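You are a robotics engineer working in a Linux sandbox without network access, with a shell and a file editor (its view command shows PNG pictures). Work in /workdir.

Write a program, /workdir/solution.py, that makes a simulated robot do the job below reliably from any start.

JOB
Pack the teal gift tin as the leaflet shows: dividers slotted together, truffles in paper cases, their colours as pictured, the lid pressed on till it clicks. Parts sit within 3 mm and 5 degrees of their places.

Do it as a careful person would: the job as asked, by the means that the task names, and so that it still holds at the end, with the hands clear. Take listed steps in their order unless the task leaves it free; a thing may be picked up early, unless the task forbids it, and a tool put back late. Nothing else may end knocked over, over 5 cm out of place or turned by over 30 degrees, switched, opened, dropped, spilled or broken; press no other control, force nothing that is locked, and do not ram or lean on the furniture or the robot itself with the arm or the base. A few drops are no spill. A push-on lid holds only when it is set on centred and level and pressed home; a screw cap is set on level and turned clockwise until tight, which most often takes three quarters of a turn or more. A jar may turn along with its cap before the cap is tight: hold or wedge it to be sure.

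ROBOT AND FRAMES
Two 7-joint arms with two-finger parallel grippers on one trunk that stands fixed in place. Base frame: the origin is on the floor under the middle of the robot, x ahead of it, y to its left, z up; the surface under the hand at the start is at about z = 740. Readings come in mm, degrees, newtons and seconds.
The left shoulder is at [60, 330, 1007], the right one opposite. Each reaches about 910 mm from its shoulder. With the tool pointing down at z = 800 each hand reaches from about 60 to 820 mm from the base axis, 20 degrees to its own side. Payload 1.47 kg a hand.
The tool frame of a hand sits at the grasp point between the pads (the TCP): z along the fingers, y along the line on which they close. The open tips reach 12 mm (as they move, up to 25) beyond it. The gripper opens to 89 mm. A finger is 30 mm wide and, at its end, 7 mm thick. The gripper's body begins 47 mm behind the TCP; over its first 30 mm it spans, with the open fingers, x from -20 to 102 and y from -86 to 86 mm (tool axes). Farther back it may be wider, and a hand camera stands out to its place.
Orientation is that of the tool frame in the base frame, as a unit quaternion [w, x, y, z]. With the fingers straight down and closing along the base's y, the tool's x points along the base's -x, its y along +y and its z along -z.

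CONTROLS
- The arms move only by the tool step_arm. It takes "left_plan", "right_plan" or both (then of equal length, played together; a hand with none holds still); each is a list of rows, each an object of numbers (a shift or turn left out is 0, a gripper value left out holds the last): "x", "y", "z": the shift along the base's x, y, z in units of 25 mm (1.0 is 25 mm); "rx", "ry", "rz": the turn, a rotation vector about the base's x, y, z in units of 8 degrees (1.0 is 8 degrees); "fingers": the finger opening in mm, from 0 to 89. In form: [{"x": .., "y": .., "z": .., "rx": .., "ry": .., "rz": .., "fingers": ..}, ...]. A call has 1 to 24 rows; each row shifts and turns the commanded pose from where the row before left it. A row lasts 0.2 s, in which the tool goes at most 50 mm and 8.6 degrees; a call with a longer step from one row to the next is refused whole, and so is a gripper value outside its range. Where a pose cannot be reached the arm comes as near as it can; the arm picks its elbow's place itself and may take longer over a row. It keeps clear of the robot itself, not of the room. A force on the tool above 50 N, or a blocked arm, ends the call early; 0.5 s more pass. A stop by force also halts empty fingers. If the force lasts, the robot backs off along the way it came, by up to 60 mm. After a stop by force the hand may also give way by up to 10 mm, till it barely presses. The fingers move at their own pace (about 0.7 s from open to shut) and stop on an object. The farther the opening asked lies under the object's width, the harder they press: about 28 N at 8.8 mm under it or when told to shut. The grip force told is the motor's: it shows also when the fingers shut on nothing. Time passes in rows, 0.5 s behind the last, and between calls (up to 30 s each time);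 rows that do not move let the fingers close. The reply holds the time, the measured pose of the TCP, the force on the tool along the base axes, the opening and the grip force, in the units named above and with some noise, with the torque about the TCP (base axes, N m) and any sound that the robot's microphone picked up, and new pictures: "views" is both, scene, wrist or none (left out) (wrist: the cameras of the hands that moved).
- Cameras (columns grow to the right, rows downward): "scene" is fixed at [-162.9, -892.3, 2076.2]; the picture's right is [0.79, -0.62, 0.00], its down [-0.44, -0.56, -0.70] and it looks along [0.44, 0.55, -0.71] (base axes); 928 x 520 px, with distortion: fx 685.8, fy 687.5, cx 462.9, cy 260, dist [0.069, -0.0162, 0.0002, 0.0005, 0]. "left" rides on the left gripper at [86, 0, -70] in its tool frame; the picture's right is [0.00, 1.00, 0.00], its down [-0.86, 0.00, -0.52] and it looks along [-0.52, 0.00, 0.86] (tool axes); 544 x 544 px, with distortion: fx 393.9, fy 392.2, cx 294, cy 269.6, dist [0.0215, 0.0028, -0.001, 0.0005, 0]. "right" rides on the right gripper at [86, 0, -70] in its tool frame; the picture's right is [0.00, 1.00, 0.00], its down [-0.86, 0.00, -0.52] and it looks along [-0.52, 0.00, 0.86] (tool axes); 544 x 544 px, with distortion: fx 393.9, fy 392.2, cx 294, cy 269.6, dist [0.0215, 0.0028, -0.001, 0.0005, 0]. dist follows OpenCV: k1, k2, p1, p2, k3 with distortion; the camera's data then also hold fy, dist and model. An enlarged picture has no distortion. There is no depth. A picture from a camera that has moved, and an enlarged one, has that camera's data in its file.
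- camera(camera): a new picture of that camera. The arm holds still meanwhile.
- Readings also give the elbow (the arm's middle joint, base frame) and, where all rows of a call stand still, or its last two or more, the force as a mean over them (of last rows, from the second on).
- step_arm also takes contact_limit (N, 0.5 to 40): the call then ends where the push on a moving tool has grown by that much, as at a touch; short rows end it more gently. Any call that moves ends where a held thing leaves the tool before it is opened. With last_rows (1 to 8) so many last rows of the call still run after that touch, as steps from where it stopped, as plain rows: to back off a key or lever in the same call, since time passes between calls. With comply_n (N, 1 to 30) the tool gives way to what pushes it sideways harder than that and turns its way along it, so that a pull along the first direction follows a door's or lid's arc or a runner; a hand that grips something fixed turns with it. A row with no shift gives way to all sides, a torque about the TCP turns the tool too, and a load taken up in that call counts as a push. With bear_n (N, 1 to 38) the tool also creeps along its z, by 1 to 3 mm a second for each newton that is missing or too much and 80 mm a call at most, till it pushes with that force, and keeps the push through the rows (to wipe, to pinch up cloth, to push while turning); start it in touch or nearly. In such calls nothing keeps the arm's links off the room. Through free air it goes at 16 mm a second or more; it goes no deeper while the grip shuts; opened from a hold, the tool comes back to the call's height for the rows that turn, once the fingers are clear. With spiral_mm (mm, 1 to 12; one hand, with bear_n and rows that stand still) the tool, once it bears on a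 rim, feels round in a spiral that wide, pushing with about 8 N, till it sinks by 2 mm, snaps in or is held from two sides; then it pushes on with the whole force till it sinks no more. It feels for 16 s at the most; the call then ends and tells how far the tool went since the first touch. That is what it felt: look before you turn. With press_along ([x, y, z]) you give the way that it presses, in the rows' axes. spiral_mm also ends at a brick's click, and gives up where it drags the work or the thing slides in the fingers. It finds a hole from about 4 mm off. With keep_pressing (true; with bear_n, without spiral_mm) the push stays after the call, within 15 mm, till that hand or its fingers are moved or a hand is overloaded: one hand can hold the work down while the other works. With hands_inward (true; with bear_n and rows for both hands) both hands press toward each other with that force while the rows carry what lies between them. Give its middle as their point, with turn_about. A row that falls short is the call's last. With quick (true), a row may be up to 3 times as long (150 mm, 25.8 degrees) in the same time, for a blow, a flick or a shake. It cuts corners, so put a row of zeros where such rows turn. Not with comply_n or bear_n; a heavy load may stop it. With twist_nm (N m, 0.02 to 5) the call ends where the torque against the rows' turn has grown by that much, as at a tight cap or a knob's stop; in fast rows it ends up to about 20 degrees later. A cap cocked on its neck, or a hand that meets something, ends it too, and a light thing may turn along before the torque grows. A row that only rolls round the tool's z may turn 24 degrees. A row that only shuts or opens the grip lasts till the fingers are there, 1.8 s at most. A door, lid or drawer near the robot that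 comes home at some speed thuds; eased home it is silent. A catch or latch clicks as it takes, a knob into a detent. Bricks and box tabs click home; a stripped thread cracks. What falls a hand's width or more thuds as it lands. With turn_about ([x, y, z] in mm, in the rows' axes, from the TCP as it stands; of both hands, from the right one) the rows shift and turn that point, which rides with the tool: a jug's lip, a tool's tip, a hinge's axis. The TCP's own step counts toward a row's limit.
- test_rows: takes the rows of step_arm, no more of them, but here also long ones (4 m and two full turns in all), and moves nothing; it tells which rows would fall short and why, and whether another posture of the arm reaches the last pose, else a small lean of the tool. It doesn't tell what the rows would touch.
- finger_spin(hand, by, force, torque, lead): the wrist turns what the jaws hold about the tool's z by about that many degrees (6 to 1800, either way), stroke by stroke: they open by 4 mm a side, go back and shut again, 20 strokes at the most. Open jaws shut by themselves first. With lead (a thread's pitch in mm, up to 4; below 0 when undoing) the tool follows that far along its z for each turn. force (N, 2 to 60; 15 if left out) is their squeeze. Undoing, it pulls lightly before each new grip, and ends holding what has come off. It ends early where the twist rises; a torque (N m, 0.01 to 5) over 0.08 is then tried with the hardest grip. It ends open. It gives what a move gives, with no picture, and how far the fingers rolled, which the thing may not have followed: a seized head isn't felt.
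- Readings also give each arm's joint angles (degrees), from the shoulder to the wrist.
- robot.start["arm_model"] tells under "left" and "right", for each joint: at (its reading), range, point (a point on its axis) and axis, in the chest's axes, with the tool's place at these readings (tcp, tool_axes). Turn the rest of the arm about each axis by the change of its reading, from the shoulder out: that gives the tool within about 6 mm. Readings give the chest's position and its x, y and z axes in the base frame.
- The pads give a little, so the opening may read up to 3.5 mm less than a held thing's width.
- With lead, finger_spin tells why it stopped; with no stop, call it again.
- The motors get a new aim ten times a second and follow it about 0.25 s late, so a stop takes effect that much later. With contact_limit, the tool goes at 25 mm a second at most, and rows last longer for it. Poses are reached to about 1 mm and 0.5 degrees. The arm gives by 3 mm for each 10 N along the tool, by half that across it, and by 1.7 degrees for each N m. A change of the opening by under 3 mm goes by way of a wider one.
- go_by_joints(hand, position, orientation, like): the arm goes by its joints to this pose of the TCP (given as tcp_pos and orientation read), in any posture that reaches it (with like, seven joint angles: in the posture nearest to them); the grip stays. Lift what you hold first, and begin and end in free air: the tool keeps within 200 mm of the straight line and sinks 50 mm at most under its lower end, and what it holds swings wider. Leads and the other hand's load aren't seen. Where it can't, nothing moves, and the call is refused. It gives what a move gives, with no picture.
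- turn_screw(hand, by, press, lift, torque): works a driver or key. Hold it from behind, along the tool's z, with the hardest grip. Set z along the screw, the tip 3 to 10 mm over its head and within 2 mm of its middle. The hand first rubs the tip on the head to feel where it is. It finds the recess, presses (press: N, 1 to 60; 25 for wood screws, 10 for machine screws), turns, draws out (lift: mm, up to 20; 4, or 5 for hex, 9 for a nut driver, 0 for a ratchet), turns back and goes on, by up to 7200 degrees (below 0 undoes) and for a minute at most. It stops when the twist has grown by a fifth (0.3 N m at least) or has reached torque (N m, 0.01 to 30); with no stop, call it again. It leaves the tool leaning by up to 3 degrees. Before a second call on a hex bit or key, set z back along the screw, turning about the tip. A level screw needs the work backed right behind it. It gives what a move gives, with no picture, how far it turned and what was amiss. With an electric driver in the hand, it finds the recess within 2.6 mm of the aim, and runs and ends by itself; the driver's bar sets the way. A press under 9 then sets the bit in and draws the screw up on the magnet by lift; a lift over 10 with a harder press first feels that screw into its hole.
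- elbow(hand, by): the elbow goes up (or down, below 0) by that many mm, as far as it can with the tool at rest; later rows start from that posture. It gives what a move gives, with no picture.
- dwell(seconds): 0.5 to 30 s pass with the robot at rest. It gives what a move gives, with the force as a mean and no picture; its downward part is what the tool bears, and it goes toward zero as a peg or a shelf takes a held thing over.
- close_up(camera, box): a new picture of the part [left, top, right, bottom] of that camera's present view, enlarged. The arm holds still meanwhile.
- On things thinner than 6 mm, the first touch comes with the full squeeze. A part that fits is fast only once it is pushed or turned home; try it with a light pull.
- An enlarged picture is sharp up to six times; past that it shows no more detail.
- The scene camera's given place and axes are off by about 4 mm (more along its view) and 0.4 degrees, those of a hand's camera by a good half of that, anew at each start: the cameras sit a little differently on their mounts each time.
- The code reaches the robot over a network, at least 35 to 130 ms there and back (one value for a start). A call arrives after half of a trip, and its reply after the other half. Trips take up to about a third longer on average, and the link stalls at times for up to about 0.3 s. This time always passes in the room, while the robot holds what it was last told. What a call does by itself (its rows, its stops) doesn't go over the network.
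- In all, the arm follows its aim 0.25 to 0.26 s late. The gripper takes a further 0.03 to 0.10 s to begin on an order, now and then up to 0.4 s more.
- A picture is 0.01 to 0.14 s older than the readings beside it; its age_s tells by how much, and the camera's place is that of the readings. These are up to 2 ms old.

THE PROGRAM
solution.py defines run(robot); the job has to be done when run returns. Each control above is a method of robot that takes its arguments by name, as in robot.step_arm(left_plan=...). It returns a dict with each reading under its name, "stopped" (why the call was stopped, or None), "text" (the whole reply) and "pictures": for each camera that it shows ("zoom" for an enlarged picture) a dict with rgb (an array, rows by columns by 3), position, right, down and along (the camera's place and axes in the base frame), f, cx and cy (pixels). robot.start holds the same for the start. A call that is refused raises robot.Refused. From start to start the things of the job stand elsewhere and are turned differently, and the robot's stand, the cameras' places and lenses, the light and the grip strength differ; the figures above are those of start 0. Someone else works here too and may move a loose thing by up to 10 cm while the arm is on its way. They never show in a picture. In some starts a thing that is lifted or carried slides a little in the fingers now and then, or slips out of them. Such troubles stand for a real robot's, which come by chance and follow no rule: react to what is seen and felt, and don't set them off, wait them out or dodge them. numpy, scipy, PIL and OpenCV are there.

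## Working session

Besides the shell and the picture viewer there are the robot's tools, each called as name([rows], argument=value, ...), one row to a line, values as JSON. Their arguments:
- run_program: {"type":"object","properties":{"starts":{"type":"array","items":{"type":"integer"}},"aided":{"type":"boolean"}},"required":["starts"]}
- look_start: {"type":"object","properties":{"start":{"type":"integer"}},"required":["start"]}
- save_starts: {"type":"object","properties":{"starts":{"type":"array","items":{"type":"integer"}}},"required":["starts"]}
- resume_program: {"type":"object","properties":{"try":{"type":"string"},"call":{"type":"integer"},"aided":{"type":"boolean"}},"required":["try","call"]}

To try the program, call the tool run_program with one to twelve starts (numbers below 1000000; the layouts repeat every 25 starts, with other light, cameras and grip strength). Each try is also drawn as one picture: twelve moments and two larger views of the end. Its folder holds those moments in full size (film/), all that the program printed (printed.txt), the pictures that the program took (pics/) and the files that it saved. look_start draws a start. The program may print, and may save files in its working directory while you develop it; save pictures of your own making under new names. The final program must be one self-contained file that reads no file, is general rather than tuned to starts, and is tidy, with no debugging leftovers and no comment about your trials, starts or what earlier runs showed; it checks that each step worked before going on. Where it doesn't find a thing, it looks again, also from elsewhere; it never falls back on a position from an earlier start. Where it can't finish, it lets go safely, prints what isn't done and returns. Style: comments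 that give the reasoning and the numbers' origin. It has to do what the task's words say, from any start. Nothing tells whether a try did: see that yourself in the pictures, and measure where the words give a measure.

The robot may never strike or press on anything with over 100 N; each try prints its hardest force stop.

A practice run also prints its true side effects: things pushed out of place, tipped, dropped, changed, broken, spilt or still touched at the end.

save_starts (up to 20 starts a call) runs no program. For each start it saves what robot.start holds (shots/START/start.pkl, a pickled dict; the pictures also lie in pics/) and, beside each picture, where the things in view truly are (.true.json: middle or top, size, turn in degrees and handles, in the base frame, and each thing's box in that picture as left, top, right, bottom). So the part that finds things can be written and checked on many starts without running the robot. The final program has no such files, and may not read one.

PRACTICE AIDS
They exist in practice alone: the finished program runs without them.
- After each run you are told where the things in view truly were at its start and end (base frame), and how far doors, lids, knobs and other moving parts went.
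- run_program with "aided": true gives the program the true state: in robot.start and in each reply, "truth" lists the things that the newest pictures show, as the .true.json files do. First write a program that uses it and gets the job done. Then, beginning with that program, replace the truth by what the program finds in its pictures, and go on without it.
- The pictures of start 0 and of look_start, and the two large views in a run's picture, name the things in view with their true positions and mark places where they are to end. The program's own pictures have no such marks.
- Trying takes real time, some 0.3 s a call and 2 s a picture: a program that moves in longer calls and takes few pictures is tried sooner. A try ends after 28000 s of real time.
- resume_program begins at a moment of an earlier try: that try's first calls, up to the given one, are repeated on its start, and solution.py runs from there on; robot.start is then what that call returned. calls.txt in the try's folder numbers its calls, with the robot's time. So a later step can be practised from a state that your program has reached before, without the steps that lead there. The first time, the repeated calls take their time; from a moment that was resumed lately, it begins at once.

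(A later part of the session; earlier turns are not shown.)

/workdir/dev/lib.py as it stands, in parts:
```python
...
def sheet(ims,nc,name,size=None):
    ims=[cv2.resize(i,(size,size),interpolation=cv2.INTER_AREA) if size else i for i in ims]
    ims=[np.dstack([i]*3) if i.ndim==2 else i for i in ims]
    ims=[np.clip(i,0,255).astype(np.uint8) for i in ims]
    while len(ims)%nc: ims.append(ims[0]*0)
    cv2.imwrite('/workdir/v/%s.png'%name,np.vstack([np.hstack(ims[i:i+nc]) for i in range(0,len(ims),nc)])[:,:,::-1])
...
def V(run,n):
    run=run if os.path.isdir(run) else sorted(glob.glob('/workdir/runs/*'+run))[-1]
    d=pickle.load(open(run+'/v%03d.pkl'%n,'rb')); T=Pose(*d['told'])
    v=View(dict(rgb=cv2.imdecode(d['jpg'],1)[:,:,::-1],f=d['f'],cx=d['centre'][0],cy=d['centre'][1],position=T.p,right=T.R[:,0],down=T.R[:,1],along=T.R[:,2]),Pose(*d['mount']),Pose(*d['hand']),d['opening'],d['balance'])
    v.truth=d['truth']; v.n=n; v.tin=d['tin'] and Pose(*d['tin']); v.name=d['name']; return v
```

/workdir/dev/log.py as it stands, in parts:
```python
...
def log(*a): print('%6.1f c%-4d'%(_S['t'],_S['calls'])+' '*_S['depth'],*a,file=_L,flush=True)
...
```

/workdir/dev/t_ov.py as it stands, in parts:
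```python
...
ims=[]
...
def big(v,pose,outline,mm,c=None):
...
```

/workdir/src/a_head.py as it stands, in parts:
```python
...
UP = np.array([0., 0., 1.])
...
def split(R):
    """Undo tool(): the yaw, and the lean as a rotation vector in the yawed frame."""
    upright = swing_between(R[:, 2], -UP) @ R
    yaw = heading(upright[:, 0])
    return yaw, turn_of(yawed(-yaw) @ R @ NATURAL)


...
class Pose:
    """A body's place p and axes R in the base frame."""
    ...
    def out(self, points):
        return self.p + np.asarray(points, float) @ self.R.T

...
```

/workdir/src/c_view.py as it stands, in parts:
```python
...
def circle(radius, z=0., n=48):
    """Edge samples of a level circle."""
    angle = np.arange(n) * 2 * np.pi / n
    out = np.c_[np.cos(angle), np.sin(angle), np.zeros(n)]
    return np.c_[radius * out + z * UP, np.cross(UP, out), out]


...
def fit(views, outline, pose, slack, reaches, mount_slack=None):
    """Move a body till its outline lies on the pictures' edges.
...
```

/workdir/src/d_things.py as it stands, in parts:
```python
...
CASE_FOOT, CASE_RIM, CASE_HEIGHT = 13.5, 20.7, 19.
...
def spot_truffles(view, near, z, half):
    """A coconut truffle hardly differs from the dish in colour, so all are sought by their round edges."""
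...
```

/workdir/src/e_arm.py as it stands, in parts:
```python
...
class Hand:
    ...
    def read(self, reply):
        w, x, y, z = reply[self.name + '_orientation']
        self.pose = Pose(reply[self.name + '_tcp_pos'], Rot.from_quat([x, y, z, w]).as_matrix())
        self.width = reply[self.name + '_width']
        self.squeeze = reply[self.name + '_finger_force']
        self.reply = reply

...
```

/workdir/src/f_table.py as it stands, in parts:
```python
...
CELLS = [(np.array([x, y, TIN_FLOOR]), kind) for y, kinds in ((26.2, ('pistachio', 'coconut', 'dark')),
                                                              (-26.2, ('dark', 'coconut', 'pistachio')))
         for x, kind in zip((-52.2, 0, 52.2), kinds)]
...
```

View /workdir/v/a.png

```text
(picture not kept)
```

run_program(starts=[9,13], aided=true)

```text
start 9: the program ran to its end; ended at 767 s after 695 calls; force stops 0; side effects: none; picture: runs/019_start9/film.png
truly, at the start (base frame, mm): gift tin middle [539.0, 10.0, 776.0], turned -90.0 degrees; long divider middle [745.0, 225.0, 771.0], turned -90.0 degrees; short divider middle [673.0, 225.0, 771.0], turned -90.0 degrees; short divider middle [709.0, 225.0, 771.0], turned -90.0 degrees; paper case middle [552.0, 133.0, 763.0], turned -169.0 degrees; dark truffle middle [664.0, -167.0, 774.0], turned -90.0 degrees; paper case middle [440.0, 94.0, 763.0], turned -71.0 degrees; coconut truffle middle [604.0, -167.0, 774.0], turned -40.0 degrees; paper case middle [533.0, 252.0, 763.0], turned -62.0 degrees; pistachio truffle middle [664.0, -283.0, 774.0], turned 10.0 degrees; paper case middle [454.0, 319.0, 763.0], turned -116.0 degrees; pistachio truffle middle [604.0, -225.0, 774.0], turned 60.0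 degrees; paper case middle [453.0, 190.0, 763.0], turned -32.0 degrees; coconut truffle middle [604.0, -283.0, 774.0], turned 110.0 degrees; paper case middle [637.0, 360.0, 763.0], turned -4.0 degrees; dark truffle middle [664.0, -225.0, 774.0], turned 160.0 degrees
truly, at the end (base frame, mm): gift tin middle [539.0, 10.0, 776.0], turned -90.0 degrees; long divider middle [745.0, 225.0, 771.0], turned -90.0 degrees; short divider middle [673.0, 225.0, 771.0], turned -90.0 degrees; short divider middle [709.0, 225.0, 771.0], turned -90.0 degrees; paper case middle [552.0, 133.0, 763.0], turned -169.0 degrees; dark truffle middle [665.0, -166.0, 774.0], turned -112.0 degrees; paper case middle [440.0, 94.0, 763.0], turned -71.0 degrees; coconut truffle middle [605.0, -168.0, 774.0], turned 57.0 degrees; paper case middle [533.0, 252.0, 763.0], turned -62.0 degrees; pistachio truffle middle [683.0, -286.0, 775.0], turned -48.0 degrees; paper case middle [454.0, 319.0, 763.0], turned -116.0 degrees; pistachio truffle middle [604.0, -225.0, 774.0], turned 60.0 degrees; paper case middle [453.0, 189.0, 763.0], turned -36.0 degrees; coconut truffle middle [604.0, -283.0, 774.0], turned 110.0 degrees; paper case middle [637.0, 360.0, 763.0], turned -4.0 degrees; dark truffle middle [664.0, -225.0, 774.0], turned 160.0 degrees
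t=767 calls=695 pics=68

start 13: the program ran to its end; ended at 101 s after 77 calls; force stops 0; side effects: none; picture: runs/019_start13/film.png
truly, at the start (base frame, mm): gift tin middle [519.0, 53.0, 776.0], turned -2.0 degrees; long divider middle [745.0, 225.0, 771.0], turned -90.0 degrees; short divider middle [673.0, 225.0, 771.0], turned -90.0 degrees; short divider middle [709.0, 225.0, 771.0], turned -90.0 degrees; paper case middle [529.0, 160.0, 763.0], turned -90.0 degrees; dark truffle middle [664.0, -167.0, 774.0], turned -90.0 degrees; paper case middle [596.0, 365.0, 763.0], turned 42.0 degrees; coconut truffle middle [604.0, -167.0, 774.0], turned -40.0 degrees; paper case middle [436.0, 191.0, 763.0], turned -129.0 degrees; pistachio truffle middle [664.0, -283.0, 774.0], turned 10.0 degrees; paper case middle [690.0, 321.0, 763.0], turned 113.0 degrees; pistachio truffle middle [604.0, -225.0, 774.0], turned 60.0 degrees; paper case middle [547.0, 227.0, 763.0], turned 59.0 degrees; coconut truffle middle [604.0, -283.0, 774.0], turned 110.0 degrees; paper case middle [456.0, 356.0, 763.0], turned -78.0 degrees; dark truffle middle [664.0, -225.0, 774.0], turned 160.0 degrees
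truly, at the end (base frame, mm): gift tin middle [519.0, 53.0, 776.0], turned -2.0 degrees; long divider middle [745.0, 225.0, 771.0], turned -90.0 degrees; short divider middle [673.0, 225.0, 771.0], turned -90.0 degrees; short divider middle [709.0, 225.0, 771.0], turned -90.0 degrees; paper case middle [529.0, 160.0, 763.0], turned -90.0 degrees; dark truffle middle [664.0, -167.0, 774.0], turned -89.0 degrees; paper case middle [596.0, 365.0, 763.0], turned 42.0 degrees; coconut truffle middle [288.0, 224.0, 755.0], turned -175.0 degrees; paper case middle [425.0, 191.0, 757.0], turned -105.0 degrees; pistachio truffle middle [664.0, -283.0, 774.0], turned 10.0 degrees; paper case middle [690.0, 321.0, 763.0], turned 113.0 degrees; pistachio truffle middle [604.0, -225.0, 774.0], turned 60.0 degrees; paper case middle [547.0, 227.0, 763.0], turned 59.0 degrees; coconut truffle middle [604.0, -283.0, 774.0], turned 110.0 degrees; paper case middle [456.0, 356.0, 763.0], turned -78.0 degrees; dark truffle middle [664.0, -225.0, 774.0], turned 160.0 degrees
t=101 calls=77 pics=8
```

```bash
cd /workdir && grep -hE "RES|\*|Error" runs/019_start*/log.txt | cut -c14-170 | sort -s -k2,2
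```

```text
RES A coc w 30.3 27.1 6N held [-260  299   55] 0 truffle [-262  296] 0 case [-1  0] 0 4
RES A dar w 30.9 30.9 9N held [1 0 0] 1 truffle [1 0] 0 case [0 0] 0 4
RES A dar w 27.9 26.9 2N held [ 0  0 57] 0 truffle [0 1] 0 case [0 0] 0 14
RES A coc w 30.7 30.7 8N held [ 0 -1  0] 0 truffle [1 0] 0 case [1 0] 0 26
RES A coc w 29.6 29.6 5N held [0 0 0] 0 truffle [0 0] 0 case [1 1] 0 36
RES A pis w 28.7 28.7 3N held [1 0 0] 0 truffle [1 0] 0 case [1 0] 0 48
RES A pis w 28.6 28.6 4N held [-1  0  0] 1 truffle [0 1] 0 case [0 0] 0 58
RES B coc w 28.4 27.2 3N held [-306  251   53] 0 truffle [-305  251] 0 case [0 0] 0 6
RES B dar w 29.2 26.5 3N held [ 0 -1 60] 0 truffle [0 0] 0 case [0 0] 0 6
RES B dar w 29.9 29.9 4N held [0 0 1] 1 truffle [0 0] 1 case [-1  1] 0 16
RES B coc w 30.9 30.9 8N held [0 0 0] 0 truffle [0 0] 0 case [0 0] 0 28
RES B coc w 28.5 27.4 4N held [ 0 -1 59] 0 truffle [-1 -2] 0 case [ 0 -1] 0 38
RES B pis w 28.6 28.6 3N held [0 0 0] 0 truffle [0 0] 0 case [0 0] 0 50
RES B pis w 29.2 27.7 4N held [-1  2 59] 0 truffle [0 2] 0 case [0 0] 0 60
RES C coc w 31.4 30.9 8N held [ 1  0 -1] 1 truffle [ -89 -122] 119 case [-8 -7] 72 8
RES C dar w 29.4 29.4 5N held [-1  0  0] 0 truffle [0 0] 0 case [0 0] 0 8
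RES C dar w 30.4 30.4 6N held [1 0 0] 1 truffle [-1  0] 0 case [-1  0] 0 18
RES C coc w 29.7 29.7 6N held [ 0  1 -1] 1 truffle [-1  0] 0 case [0 0] 0 30
RES C coc w 31.3 30.9 8N held [0 0 0] 1 truffle [1 1] 0 case [0 0] 0 40
RES C pis w 29.6 29.6 5N held [0 1 0] 1 truffle [0 0] 0 case [0 0] 0 52
RES C pis w 28.8 27.6 2N held [ 1  1 59] 0 truffle [0 0] 0 case [0 0] 0 62
RES D dar w 24.0 24.0 0N held [ 2 -1 54] 0 truffle [1 0] 0 case [0 0] 0 10
RES D dar w 24.2 24.2 1N held [-2  0 54] 0 truffle [-1  0] 0 case [ 0 -1] 0 20
RES D coc w 25.6 25.6 3N held [0 0 0] 0 truffle [0 0] 0 case [ 0 -1] 0 32
RES D coc w 25.1 23.9 2N held [ 2  0 55] 0 truffle [0 0] 0 case [0 0] 0 42
RES D pis w 24.5 24.5 2N held [0 0 0] 0 truffle [-1 -1] 0 case [0 0] 0 54
RES D pis w 25.5 25.5 4N held [0 0 0] 1 truffle [0 0] 0 case [0 0] 0 64
RES E dar w 27.0 27.0 2N held [ 0  1 -1] 0 truffle [0 0] 0 case [ 0 -1] 0 12
RES E dar w 26.9 25.6 2N held [-1  1 57] 0 truffle [-1  1] 0 case [0 0] 0 22
RES E coc w 27.5 27.5 3N held [ 0  0 -1] 1 truffle [1 2] 0 case [0 1] 0 34
RES E coc w 27.2 25.9 2N held [ 0  0 56] 0 truffle [-1  0] 0 case [0 0] 0 44
RES E pis w 27.7 27.7 4N held [0 0 0] 0 truffle [0 0] 0 case [0 0] 0 56
RES E pis w 27.8 27.8 4N held [0 0 0] 1 truffle [0 1] 0 case [0 0] 0 66
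* stopped in row 2 (right hand): the held thing left the tool; the commanded pose is now the measured one []
* stopped in row 2 (right hand): the held thing left the tool; the commanded pose is now the measured one []
* stopped in row 2 (right hand): the held thing left the tool; the commanded pose is now the measured one []
* stopped in row 2 (right hand): the held thing left the tool; the commanded pose is now the measured one []
* stopped in row 2 (right hand): the held thing left the tool; the commanded pose is now the measured one []
```

```bash
cd /workdir
cat > dev/t_x.py <<'E'
exec(open('/workdir/dev/t_ov.py').read().split("if __name__")[0])
import re
for run in ('018_start9','018_start13','018_start4'):
    n=int(re.findall(r'done truffle 6 \S+ v(\d+) -> True',open('runs/'+run+'/log.txt').read())[0]); v=V(run,n)
    for cell,kind in CELLS:
        seat=v.tin.out(cell); t=min([t for t in v.truth if 'truffle' in t['name']],key=lambda t:np.linalg.norm(t['centre']-seat)); c=min([t for t in v.truth if 'case' in t['name']],key=lambda t:np.linalg.norm(t['centre']-seat))
        s=spot_truffles(v,seat,seat[2]+16.5,8); s=[x for x in s if np.linalg.norm((x[1]-seat)[:2])<9]
        p,sh=fit([v],truffle_outline,Pose(s[0][1] if s else seat+16.5*UP,np.eye(3)),[3,3,0,0,0,0],[4,3])
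        rim=lambda eye:[(circle(CASE_RIM,CASE_HEIGHT),cocoa,0.03)]
        q,sq=fit([v],rim,Pose(seat,np.eye(3)),[5,5,0,0,0,0],[6,4,3])
        print(run,kind[:4],'true',(t['centre']-seat)[:2].round(1),'spot',s and ('%.2f'%s[0][0],s[0][2]),'err',(p.p-t['centre'])[:2].round(1),'%.2f'%sh,'| case',(c['centre']-seat)[:2].round(1),'err',(q.p-c['centre'])[:2].round(1),'%.2f'%sq)
        ims.append(big(v,p,truffle_outline,32))
sheet(ims,6,'a')
E
rm -f v/a.png; python3 dev/t_x.py
```

```text
018_start9 pist true [1.3 0.6] spot ('1.00', 'pistachio') err [0.4 1.5] 0.65 | case [0.3 0.6] err [-0.   0.3] 0.56
018_start9 coco true [-1.1 -5.2] spot ('1.00', 'coconut') err [ 0.1 -0.1] 0.81 | case [-1.1 -5.2] err [-0.1  0.6] 0.65
018_start9 dark true [-0.5  0. ] spot ('0.71', 'dark') err [-6.9 10.1] 0.33 | case [-0.5  0. ] err [-0.2  0.6] 0.54
018_start9 dark true [-1.3  0. ] spot ('0.99', 'dark') err [0.5 0.8] 0.77 | case [-0.3  0. ] err [0.4 1.1] 0.50
018_start9 coco true [ 0.3 -1.8] spot ('1.00', 'coconut') err [0.6 0.8] 0.88 | case [ 0.3 -1.8] err [0.4 0.9] 0.58
018_start9 pist true [-0.1  2.4] spot ('1.00', 'pistachio') err [1.1 0.4] 0.94 | case [0.9 1.4] err [1.  1.6] 0.54
018_start13 pist true [ 0.7 -0.6] spot ('1.00', 'pistachio') err [-1.6  0.4] 0.88 | case [ 0.7 -0.6] err [-0.4 -0.5] 0.46
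018_start13 coco true [-0.4 -0.4] spot ('1.00', 'coconut') err [-0.6 -0.3] 0.96 | case [ 0.6 -0.4] err [-0.9 -0.1] 0.71
018_start13 dark true [-0.6 -0.1] spot ('0.97', 'dark') err [0.8 5. ] 0.40 | case [ 0.4 -0.1] err [-1.2 -0.7] 0.46
018_start13 dark true [-3.   0.8] spot ('0.98', 'dark') err [-2.5 -5.1] 0.29 | case [-3.   0.8] err [-1.7  0.7] 0.56
018_start13 coco true [-0.2 -0. ] spot ('1.00', 'coconut') err [-0.6 -0.4] 0.96 | case [-0.2  1. ] err [-0.9 -0.5] 0.62
018_start13 pist true [0.7 0.2] spot ('1.00', 'pistachio') err [-1.3 -0.7] 0.79 | case [ 0.7 -0.8] err [-1.6 -0.2] 0.48
018_start4 pist true [-0.6 -1.2] spot ('1.00', 'pistachio') err [-0.1 -0.8] 0.81 | case [ 0.4 -2.2] err [-1.  -0.6] 0.71
018_start4 coco true [ 0.9 -1.2] spot ('1.00', 'coconut') err [-1.  -1.5] 0.85 | case [-0.1 -2.2] err [-1.3 -1.4] 0.62
018_start4 dark true [ 0.3 -3.1] spot ('0.98', 'dark') err [4.6 3. ] 0.42 | case [ 1.3 -3.1] err [-0.9 -0.5] 0.54
018_start4 dark true [-1.3 -3.6] spot ('0.96', 'dark') err [-2.5  5.4] 0.40 | case [-1.3 -2.6] err [-0.1 -0.8] 0.54
018_start4 coco true [-1.9  1.5] spot ('1.00', 'coconut') err [-0.5 -0.5] 0.98 | case [-1.9  1.5] err [-0.2 -1.1] 0.75
018_start4 pist true [ 1.6 -4.5] spot ('1.00', 'pistachio') err [-0.6 -1.4] 0.81 | case [ 1.6 -3.5] err [-0.4 -0.4] 0.58
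```

View /workdir/v/a.png

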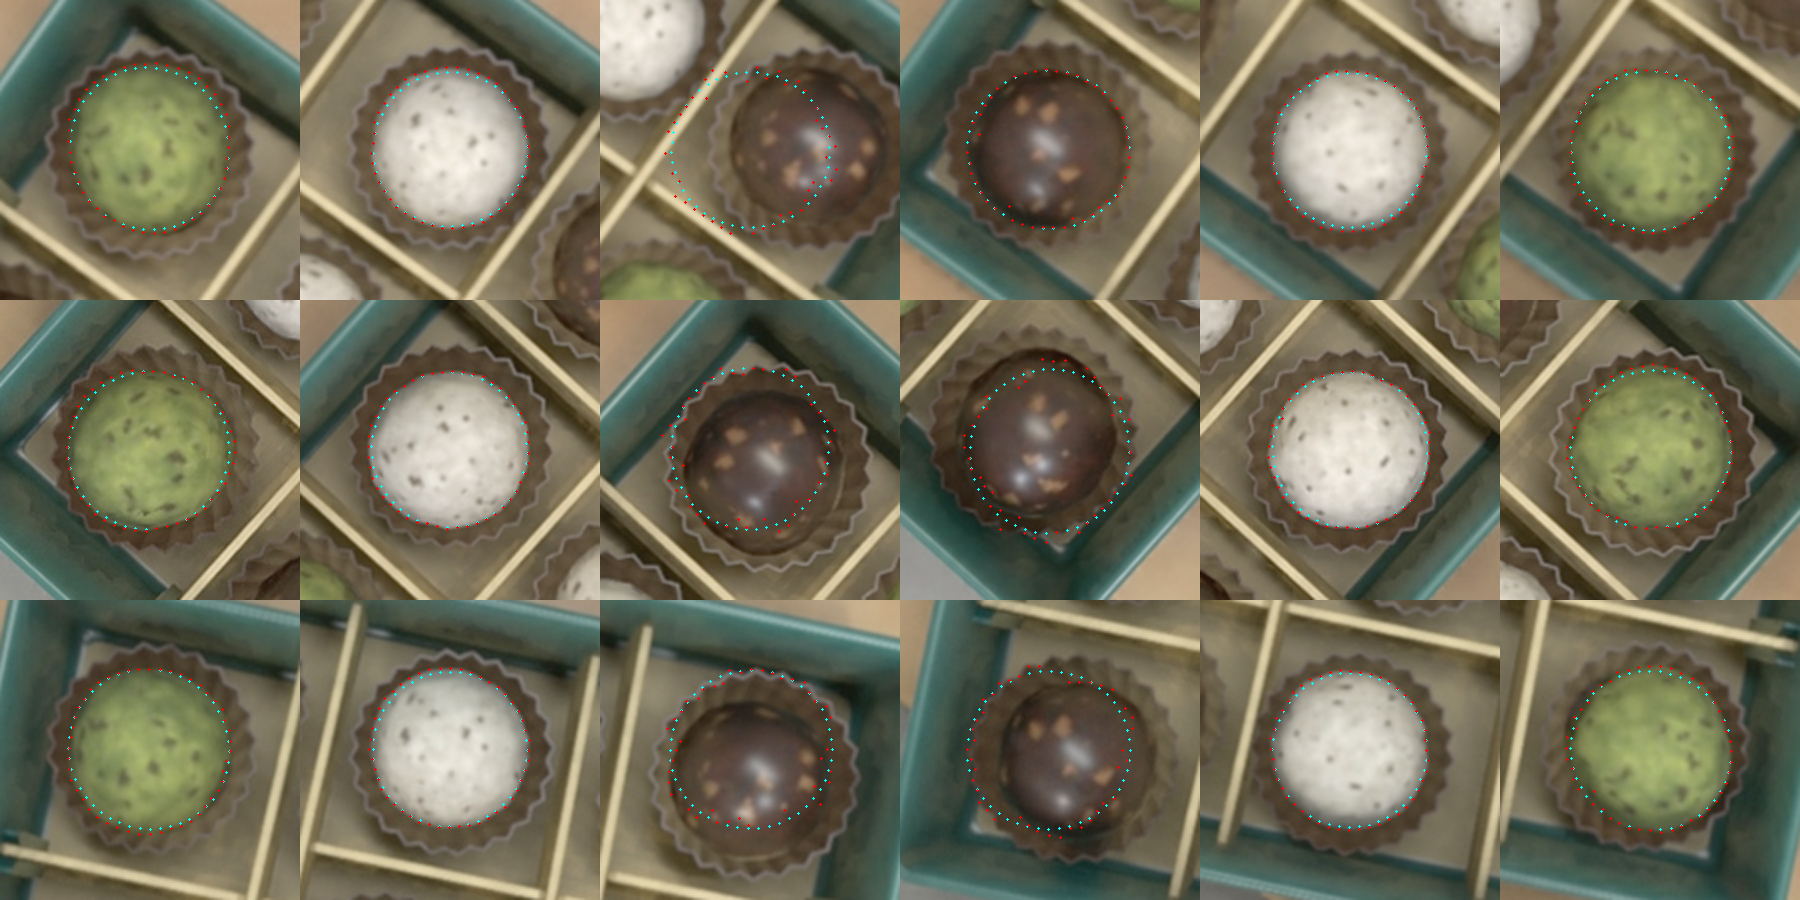

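```bash
cd /workdir && wc -l src/*.py && cat dev/build.sh && cat src/a_head.py src/e_arm.py
```

```text
  102 src/a_head.py
  181 src/c_view.py
  253 src/d_things.py
  243 src/e_arm.py
  229 src/f_table.py
  145 src/g_dividers.py
  129 src/h_cases.py
   77 src/i_truffles.py
   62 src/j_lid.py
   39 src/k_run.py
 1460 total
#!/bin/bash
# build.sh [final] [extra files]
cd /workdir
python3 - "$@" <<'P'
import sys,glob
parts=[open(f).read().strip('\n') for f in sorted(glob.glob('src/*.py'))]
s='\n\n\n'.join(parts)+'\n'
args=sys.argv[1:]
if 'final' not in args: s+=open('dev/log.py').read()+''.join(open(a).read() for a in args)
open('solution.py','w').write(s); compile(s,'solution.py','exec'); print(len(s.split('\n')),'lines')
P
python3 -m pyflakes solution.py 2>/dev/null | head
import numpy as np
import cv2
from scipy import ndimage, optimize
from scipy.spatial.transform import Rotation as Rot

UP = np.array([0., 0., 1.])
NATURAL = np.diag([1., -1., -1.])


class Trouble(Exception):
    """A step can't be done."""


def unit(v):
    v = np.array(v, float)
    return v / np.linalg.norm(v, axis=-1, keepdims=True)


def wrap(angle, period=360.):
    return (angle + period / 2) % period - period / 2


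def turn(vector):
    """Rotation matrix of a rotation vector given in degrees."""
    return Rot.from_rotvec(np.array(vector, float), degrees=True).as_matrix()


def turn_of(R):
    return Rot.from_matrix(R).as_rotvec(degrees=True)


def yawed(yaw):
    return turn([0, 0, yaw])


def heading(v):
    return np.degrees(np.arctan2(v[1], v[0]))


def tool(yaw, pitch=0., roll=0.):
    """Fingers down with the camera's side toward `yaw`; `pitch` swings the fingertips toward that side."""
    return yawed(yaw) @ turn([roll, -pitch, 0]) @ NATURAL


def swing_between(a, b):
    """The shortest turn that takes direction a to direction b."""
    axis = np.cross(a, b)
    size = np.linalg.norm(axis)
    return np.eye(3) if size < 1e-9 else turn(axis / size * np.degrees(np.arctan2(size, np.dot(a, b))))


def split(R):
    """Undo tool(): the yaw, and the lean as a rotation vector in the yawed frame."""
    upright = swing_between(R[:, 2], -UP) @ R
    yaw = heading(upright[:, 0])
    return yaw, turn_of(yawed(-yaw) @ R @ NATURAL)


def tip_length(opening):
    """How far the fingertips reach beyond the TCP: they swing on 55 mm links."""
    return np.sqrt(55. ** 2 - ((opening - 18.) / 2) ** 2) - 30.


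class Pose:
    """A body's place p and axes R in the base frame."""

    def __init__(self, p, R):
        self.p, self.R = np.array(p, float), R

    def out(self, points):
        return self.p + np.asarray(points, float) @ self.R.T

    def into(self, points):
        return (np.asarray(points, float) - self.p) @ self.R

    def __matmul__(self, other):
        return Pose(self.out(other.p), self.R @ other.R)

    def inverse(self):
        return Pose(-self.p @ self.R, self.R.T)

    def nudged(self, d):
        """Shifted by d[:3] mm along and turned by d[3:] degrees about its own axes."""
        return self @ Pose(d[:3], turn(d[3:]))

    def shifted(self, d):
        return Pose(self.p + d, self.R)

    def gap(self, other):
        """How far another pose is off: mm and degrees."""
        return np.linalg.norm(other.p - self.p), np.linalg.norm(turn_of(other.R @ self.R.T))

    @property
    def yaw(self):
        return heading(self.R[:, 0])

    @property
    def tilt(self):
        return np.degrees(np.arccos(np.clip(self.R[2, 2], -1, 1)))


LEVEL = Pose([0, 0, 0], np.eye(3))
class Chain:
    """An arm's kinematics, from the model that the robot gives at the start."""

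    def __init__(self, model, chest):
        self.at = np.array(model['at'], float)
        self.limits = np.array(model['range'], float)
        self.points = np.array(model['point'], float) + chest
        self.axes = unit(model['axis'])
        self.tcp = np.array(model['tcp'], float) + chest
        self.tool = Rot.from_matrix(np.array(model['tool_axes'], float).T).as_matrix()
        self.shoulder = self.points[0]

    def forward(self, q):
        R, t = np.eye(3), np.zeros(3)
        points, axes = [], []
        for p, a, T in zip(self.points, self.axes, turn(self.axes * (q - self.at)[:, None])):
            points.append(R @ p + t)
            axes.append(R @ a)
            R, t = R @ T, t + R @ (p - T @ p)
        return R @ self.tcp + t, R @ self.tool, np.array(points), np.array(axes)

    def azimuth(self, p):
        return heading(p - self.shoulder)

    def solve(self, p, R):
        """Joint angles for a pose with the elbow straight up (joint 3 at zero), or None."""
        q = np.array([self.azimuth(p - 250 * R[:, 2]) * self.axes[0][2], 20, 0, 95, 0, 65, 0.])
        _, R0, _, axes = self.forward(q)
        q[6] = np.degrees(np.arctan2(np.cross(R0[:, 0], R[:, 0]) @ axes[6], R0[:, 0] @ R[:, 0]))
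        free = [0, 1, 3, 4, 5, 6]
        for _ in range(25):
            p1, R1, points, axes = self.forward(q)
            error = np.r_[p - p1, 200 * np.radians(turn_of(R @ R1.T))]
            if np.linalg.norm(error) < 0.5:
                q[6] = wrap(q[6])
                return q
            J = np.vstack([np.cross(axes, p1 - points).T, 200 * axes.T])[:, free]
            step = np.degrees(np.linalg.solve(J.T @ J + 50 * np.eye(6), J.T @ error))
            q[free] += step * min(1, 20 / np.abs(step).max())
            q[3] = max(q[3], 26)            # the elbow is straight at 23 degrees
        return None

    def ease(self, p, R):
        """Degrees to spare before a stretched elbow or a joint's stop; below 0 the pose is out of reach."""
        q = self.solve(p, R)
        if q is None:
            return -90.
        stops = np.minimum(q - self.limits[:, 0], self.limits[:, 1] - q)
        return min(q[3] - 31, stops.min() - 8)


class Hand:
    """One arm with its camera. Rows add up on the commanded pose, so that pose is tracked here as `aim`."""

    def __init__(self, robot, name):
        self.robot, self.name = robot, name
        self.chain = Chain(robot.start['arm_model'][name], np.array(robot.start['chest position']))
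        self.read(robot.start)
        self.aim = self.pose
        self.lens = robot.start['pictures'][name]
        self.eye = self.pose.inverse() @ camera_pose(self.lens)
        self.mount, self.balance = LEVEL, None
        self.load = None                    # where the held part came from, and the opening that lets go of it
        self.home = Pose([330, np.sign(self.chain.shoulder[1]) * 420, 980], tool(0))
        self.span = next(r for r in range(800, 0, -4) if self.chain.ease(
            np.r_[self.chain.shoulder[:2] + [r, 0], CLEAR + tip_length(0)], tool(0)) > 3)

    def read(self, reply):
        w, x, y, z = reply[self.name + '_orientation']
        self.pose = Pose(reply[self.name + '_tcp_pos'], Rot.from_quat([x, y, z, w]).as_matrix())
        self.width = reply[self.name + '_width']
        self.squeeze = reply[self.name + '_finger_force']
        self.reply = reply

    @property
    def tips(self):
        return self.pose.out([0, 0, tip_length(self.width)])

    def reaches(self, *poses):
        return all(self.chain.ease(pose.p, pose.R) > 0 for pose in poses)

    def distance(self, p):
        return np.linalg.norm((p - self.chain.shoulder)[..., :2], axis=-1)

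    def outward(self, p, yaws):
        """These yaws, first those that point most nearly away from the shoulder at p."""
        return sorted(yaws, key=lambda yaw: abs(wrap(yaw - self.chain.azimuth(p))))

    def play(self, rows, **options):
        self.read(self.robot.step_arm(**{self.name + '_plan': rows}, **options))
        return self.reply['stopped']

    def path(self, goal, step):
        """Poses from the aim to the goal. The yaw goes the way round that keeps the wrist off its stop."""
        start = self.aim
        (yaw0, lean0), (yaw1, lean1) = split(start.R), split(goal.R)
        yaw0, yaw1 = (self.chain.azimuth(p) + wrap(yaw - self.chain.azimuth(p))
                      for p, yaw in ((start.p, yaw0), (goal.p, yaw1)))
        if start.gap(goal)[1] < 10:
            yaw1 = yaw0 + wrap(yaw1 - yaw0)
        degrees = abs(yaw1 - yaw0) + np.linalg.norm(lean1 - lean0)
        n = int(max(1, np.ceil(start.gap(goal)[0] / step), np.ceil(degrees / 8.4)))
        return [Pose(start.p + s * (goal.p - start.p),
                     yawed(yaw0 + s * (yaw1 - yaw0)) @ turn(lean0 + s * (lean1 - lean0)) @ NATURAL)
                for s in np.arange(1, n + 1) / n]

    def catch_up(self):
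        """A hand that was held back goes on from where it is."""
        mm, degrees = self.pose.gap(self.aim)
        if mm > 2.6 or degrees > 1.2:
            self.aim = self.pose

    def move(self, goal, step=40., fingers=None, touch=None):
        """Go in a straight line, `step` mm a row, or till the push grows by `touch` N. Returns why it stopped."""
        poses = self.path(goal, step)
        options = {} if touch is None else {'contact_limit': touch}
        stopped = None
        while poses and not stopped:
            part, poses = poses[:24], poses[24:]
            start, rows = self.aim, []
            for pose in part:
                numbers = np.r_[(pose.p - self.aim.p) / 25, turn_of(pose.R @ self.aim.R.T) / 8]
                rows.append(dict(zip(('x', 'y', 'z', 'rx', 'ry', 'rz'), map(float, numbers))))
                self.aim = pose
            if fingers is not None:
                rows[0]['fingers'] = float(fingers)
            stopped = self.play(rows, **options)
            if stopped:                     # the commanded pose now lies on the line, as far along as the tool got
                way = unit(self.aim.p - start.p + 1e-9)
                self.aim = Pose(start.p + way * ((self.pose.p - start.p) @ way),
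                                self.aim.R if self.pose.gap(self.aim)[1] < 1 else self.pose.R)
        self.catch_up()
        return stopped

    def shift(self, d, **options):
        return self.move(self.aim.shifted(d), **options)

    def grip(self, opening):
        self.play([{'fingers': float(opening)}])
        return self.width

    def jump(self, goal):
        """Go by the joints, which also sets the elbow straight up."""
        x, y, z, w = map(float, Rot.from_matrix(goal.R).as_quat())
        like = self.chain.solve(goal.p, goal.R)
        self.read(self.robot.go_by_joints(hand=self.name, position=goal.p.tolist(), orientation=[w, x, y, z],
                                          like=like.tolist()))
        self.aim = goal
        self.catch_up()

    def rise(self):
        """Draw the fingers back along themselves till they are over everything on the board."""
        for _ in range(3):
            if self.tips[2] < CLEAR - 3:
                self.move(raised(self.aim), step=20)

    def travel(self, goal, fingers=None):
        """Go through free air. The robot halts where a part slips out; the caller finds that out by itself."""
        self.rise()
        for _ in range(3):
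            stopped = self.move(goal, fingers=fingers)
            if self.pose.gap(goal)[0] < 3 and self.pose.gap(goal)[1] < 2:
                return
            if stopped and 'left the tool' not in stopped:
                break
        raise Trouble(f'the {self.name} hand did not get to {goal.p.round()}')

    def settle(self, p, within=0.4):
        """The joints stick and then jump by about a millimetre: nudge till the reading is near p sideways."""
        for _ in range(6):
            error = p - self.pose.p
            if np.linalg.norm(error[:2]) <= within and abs(error[2]) < 1.2:
                break
            self.shift(np.clip(error * [0.8, 0.8, 0.6], -2, 2))

    def approach(self, goal, exact_from=None, touch=2.5, beyond=0.):
        """Feel the way to the goal, getting exactly in line `exact_from` mm over it. Returns the mm still missing."""
        if exact_from is None:
            self.move(goal.shifted(-beyond * UP), step=5, touch=touch)
        elif not self.move(goal.shifted(exact_from * UP), step=5, touch=touch):
            self.settle(goal.p + exact_from * UP)
            self.shift((goal.p[2] - beyond - self.pose.p[2]) * UP, step=3, touch=touch)
        return self.pose.p[2] - goal.p[2]

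    def lift(self, release):
        """Take up what the fingers have got hold of."""
        self.load = (self.aim, release)
        self.shift(10 * UP, step=5)
        self.rise()

    def release(self, opening=None):
        """Let go, and draw the fingers straight up out of the tin."""
        self.grip(self.load[1] if opening is None else opening)
        self.load = None
        self.shift(20 * UP, step=10)

    def put_back(self):
        if self.load is not None:
            self.travel(raised(self.load[0]))
            self.approach(self.load[0])
            self.release()
        self.rise()

    def vantage(self, target, distance, yaw, slant=0.):
        """The pose that looks at a target from `slant` degrees off the vertical, on the side toward `yaw`."""
        R = tool(yaw, CAMERA_SLANT - slant)
        return Pose(target - R @ self.eye.out([0, 0, distance]), R)

    def look(self, target=None, radius=None):
        """An enlarged picture, which has no distortion, of all within `radius` mm of the target, or of everything."""
        size = self.lens['rgb'].shape[0]
        box = [0, 0, size, size]
        if target is not None:
            X = (self.pose @ self.eye).into(target)
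            half = int(np.clip(self.lens['f'] * radius / max(X[2], 1), size / 12, size / 2))
            middle = [self.lens['cx'], self.lens['cy']] + self.lens['f'] * X[:2] / max(X[2], 1)
            u, v = map(int, np.clip(middle, half, size - half))
            box = [u - half, v - half, u + half, v + half]
        picture = self.robot.close_up(camera=self.name, box=box)['pictures']['zoom']
        if self.balance is None:
            self.balance = white_balance(picture)
        return View(picture, self.mount, self.pose, self.width, self.balance)

    def look_down(self, target, distance, radius, aside=0.):
        """Look from straight above, or from as near to that as the arm reaches."""
        yaw = self.chain.azimuth(target) + aside
        for slant in (0, -12, -24, -36):
            pose = self.vantage(target, distance, yaw, slant)
            if self.reaches(pose):
                self.travel(pose, fingers=89)
                return self.look(target, radius)
        raise Trouble(f'the {self.name} hand cannot get a view of {target.round()}')


def at_tips(point, R, opening=0.):
    """The hand's pose with the middle between its fingertips at a point."""
    return Pose(point - R[:, 2] * tip_length(opening), R)


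def raised(pose):
    """The same pose, drawn back along the fingers to the height at which things are carried."""
    low = CLEAR - pose.out([0, 0, tip_length(0)])[2]
    return pose.shifted(pose.R[:, 2] * max(low, 0) / min(pose.R[2, 2], -0.5))
```

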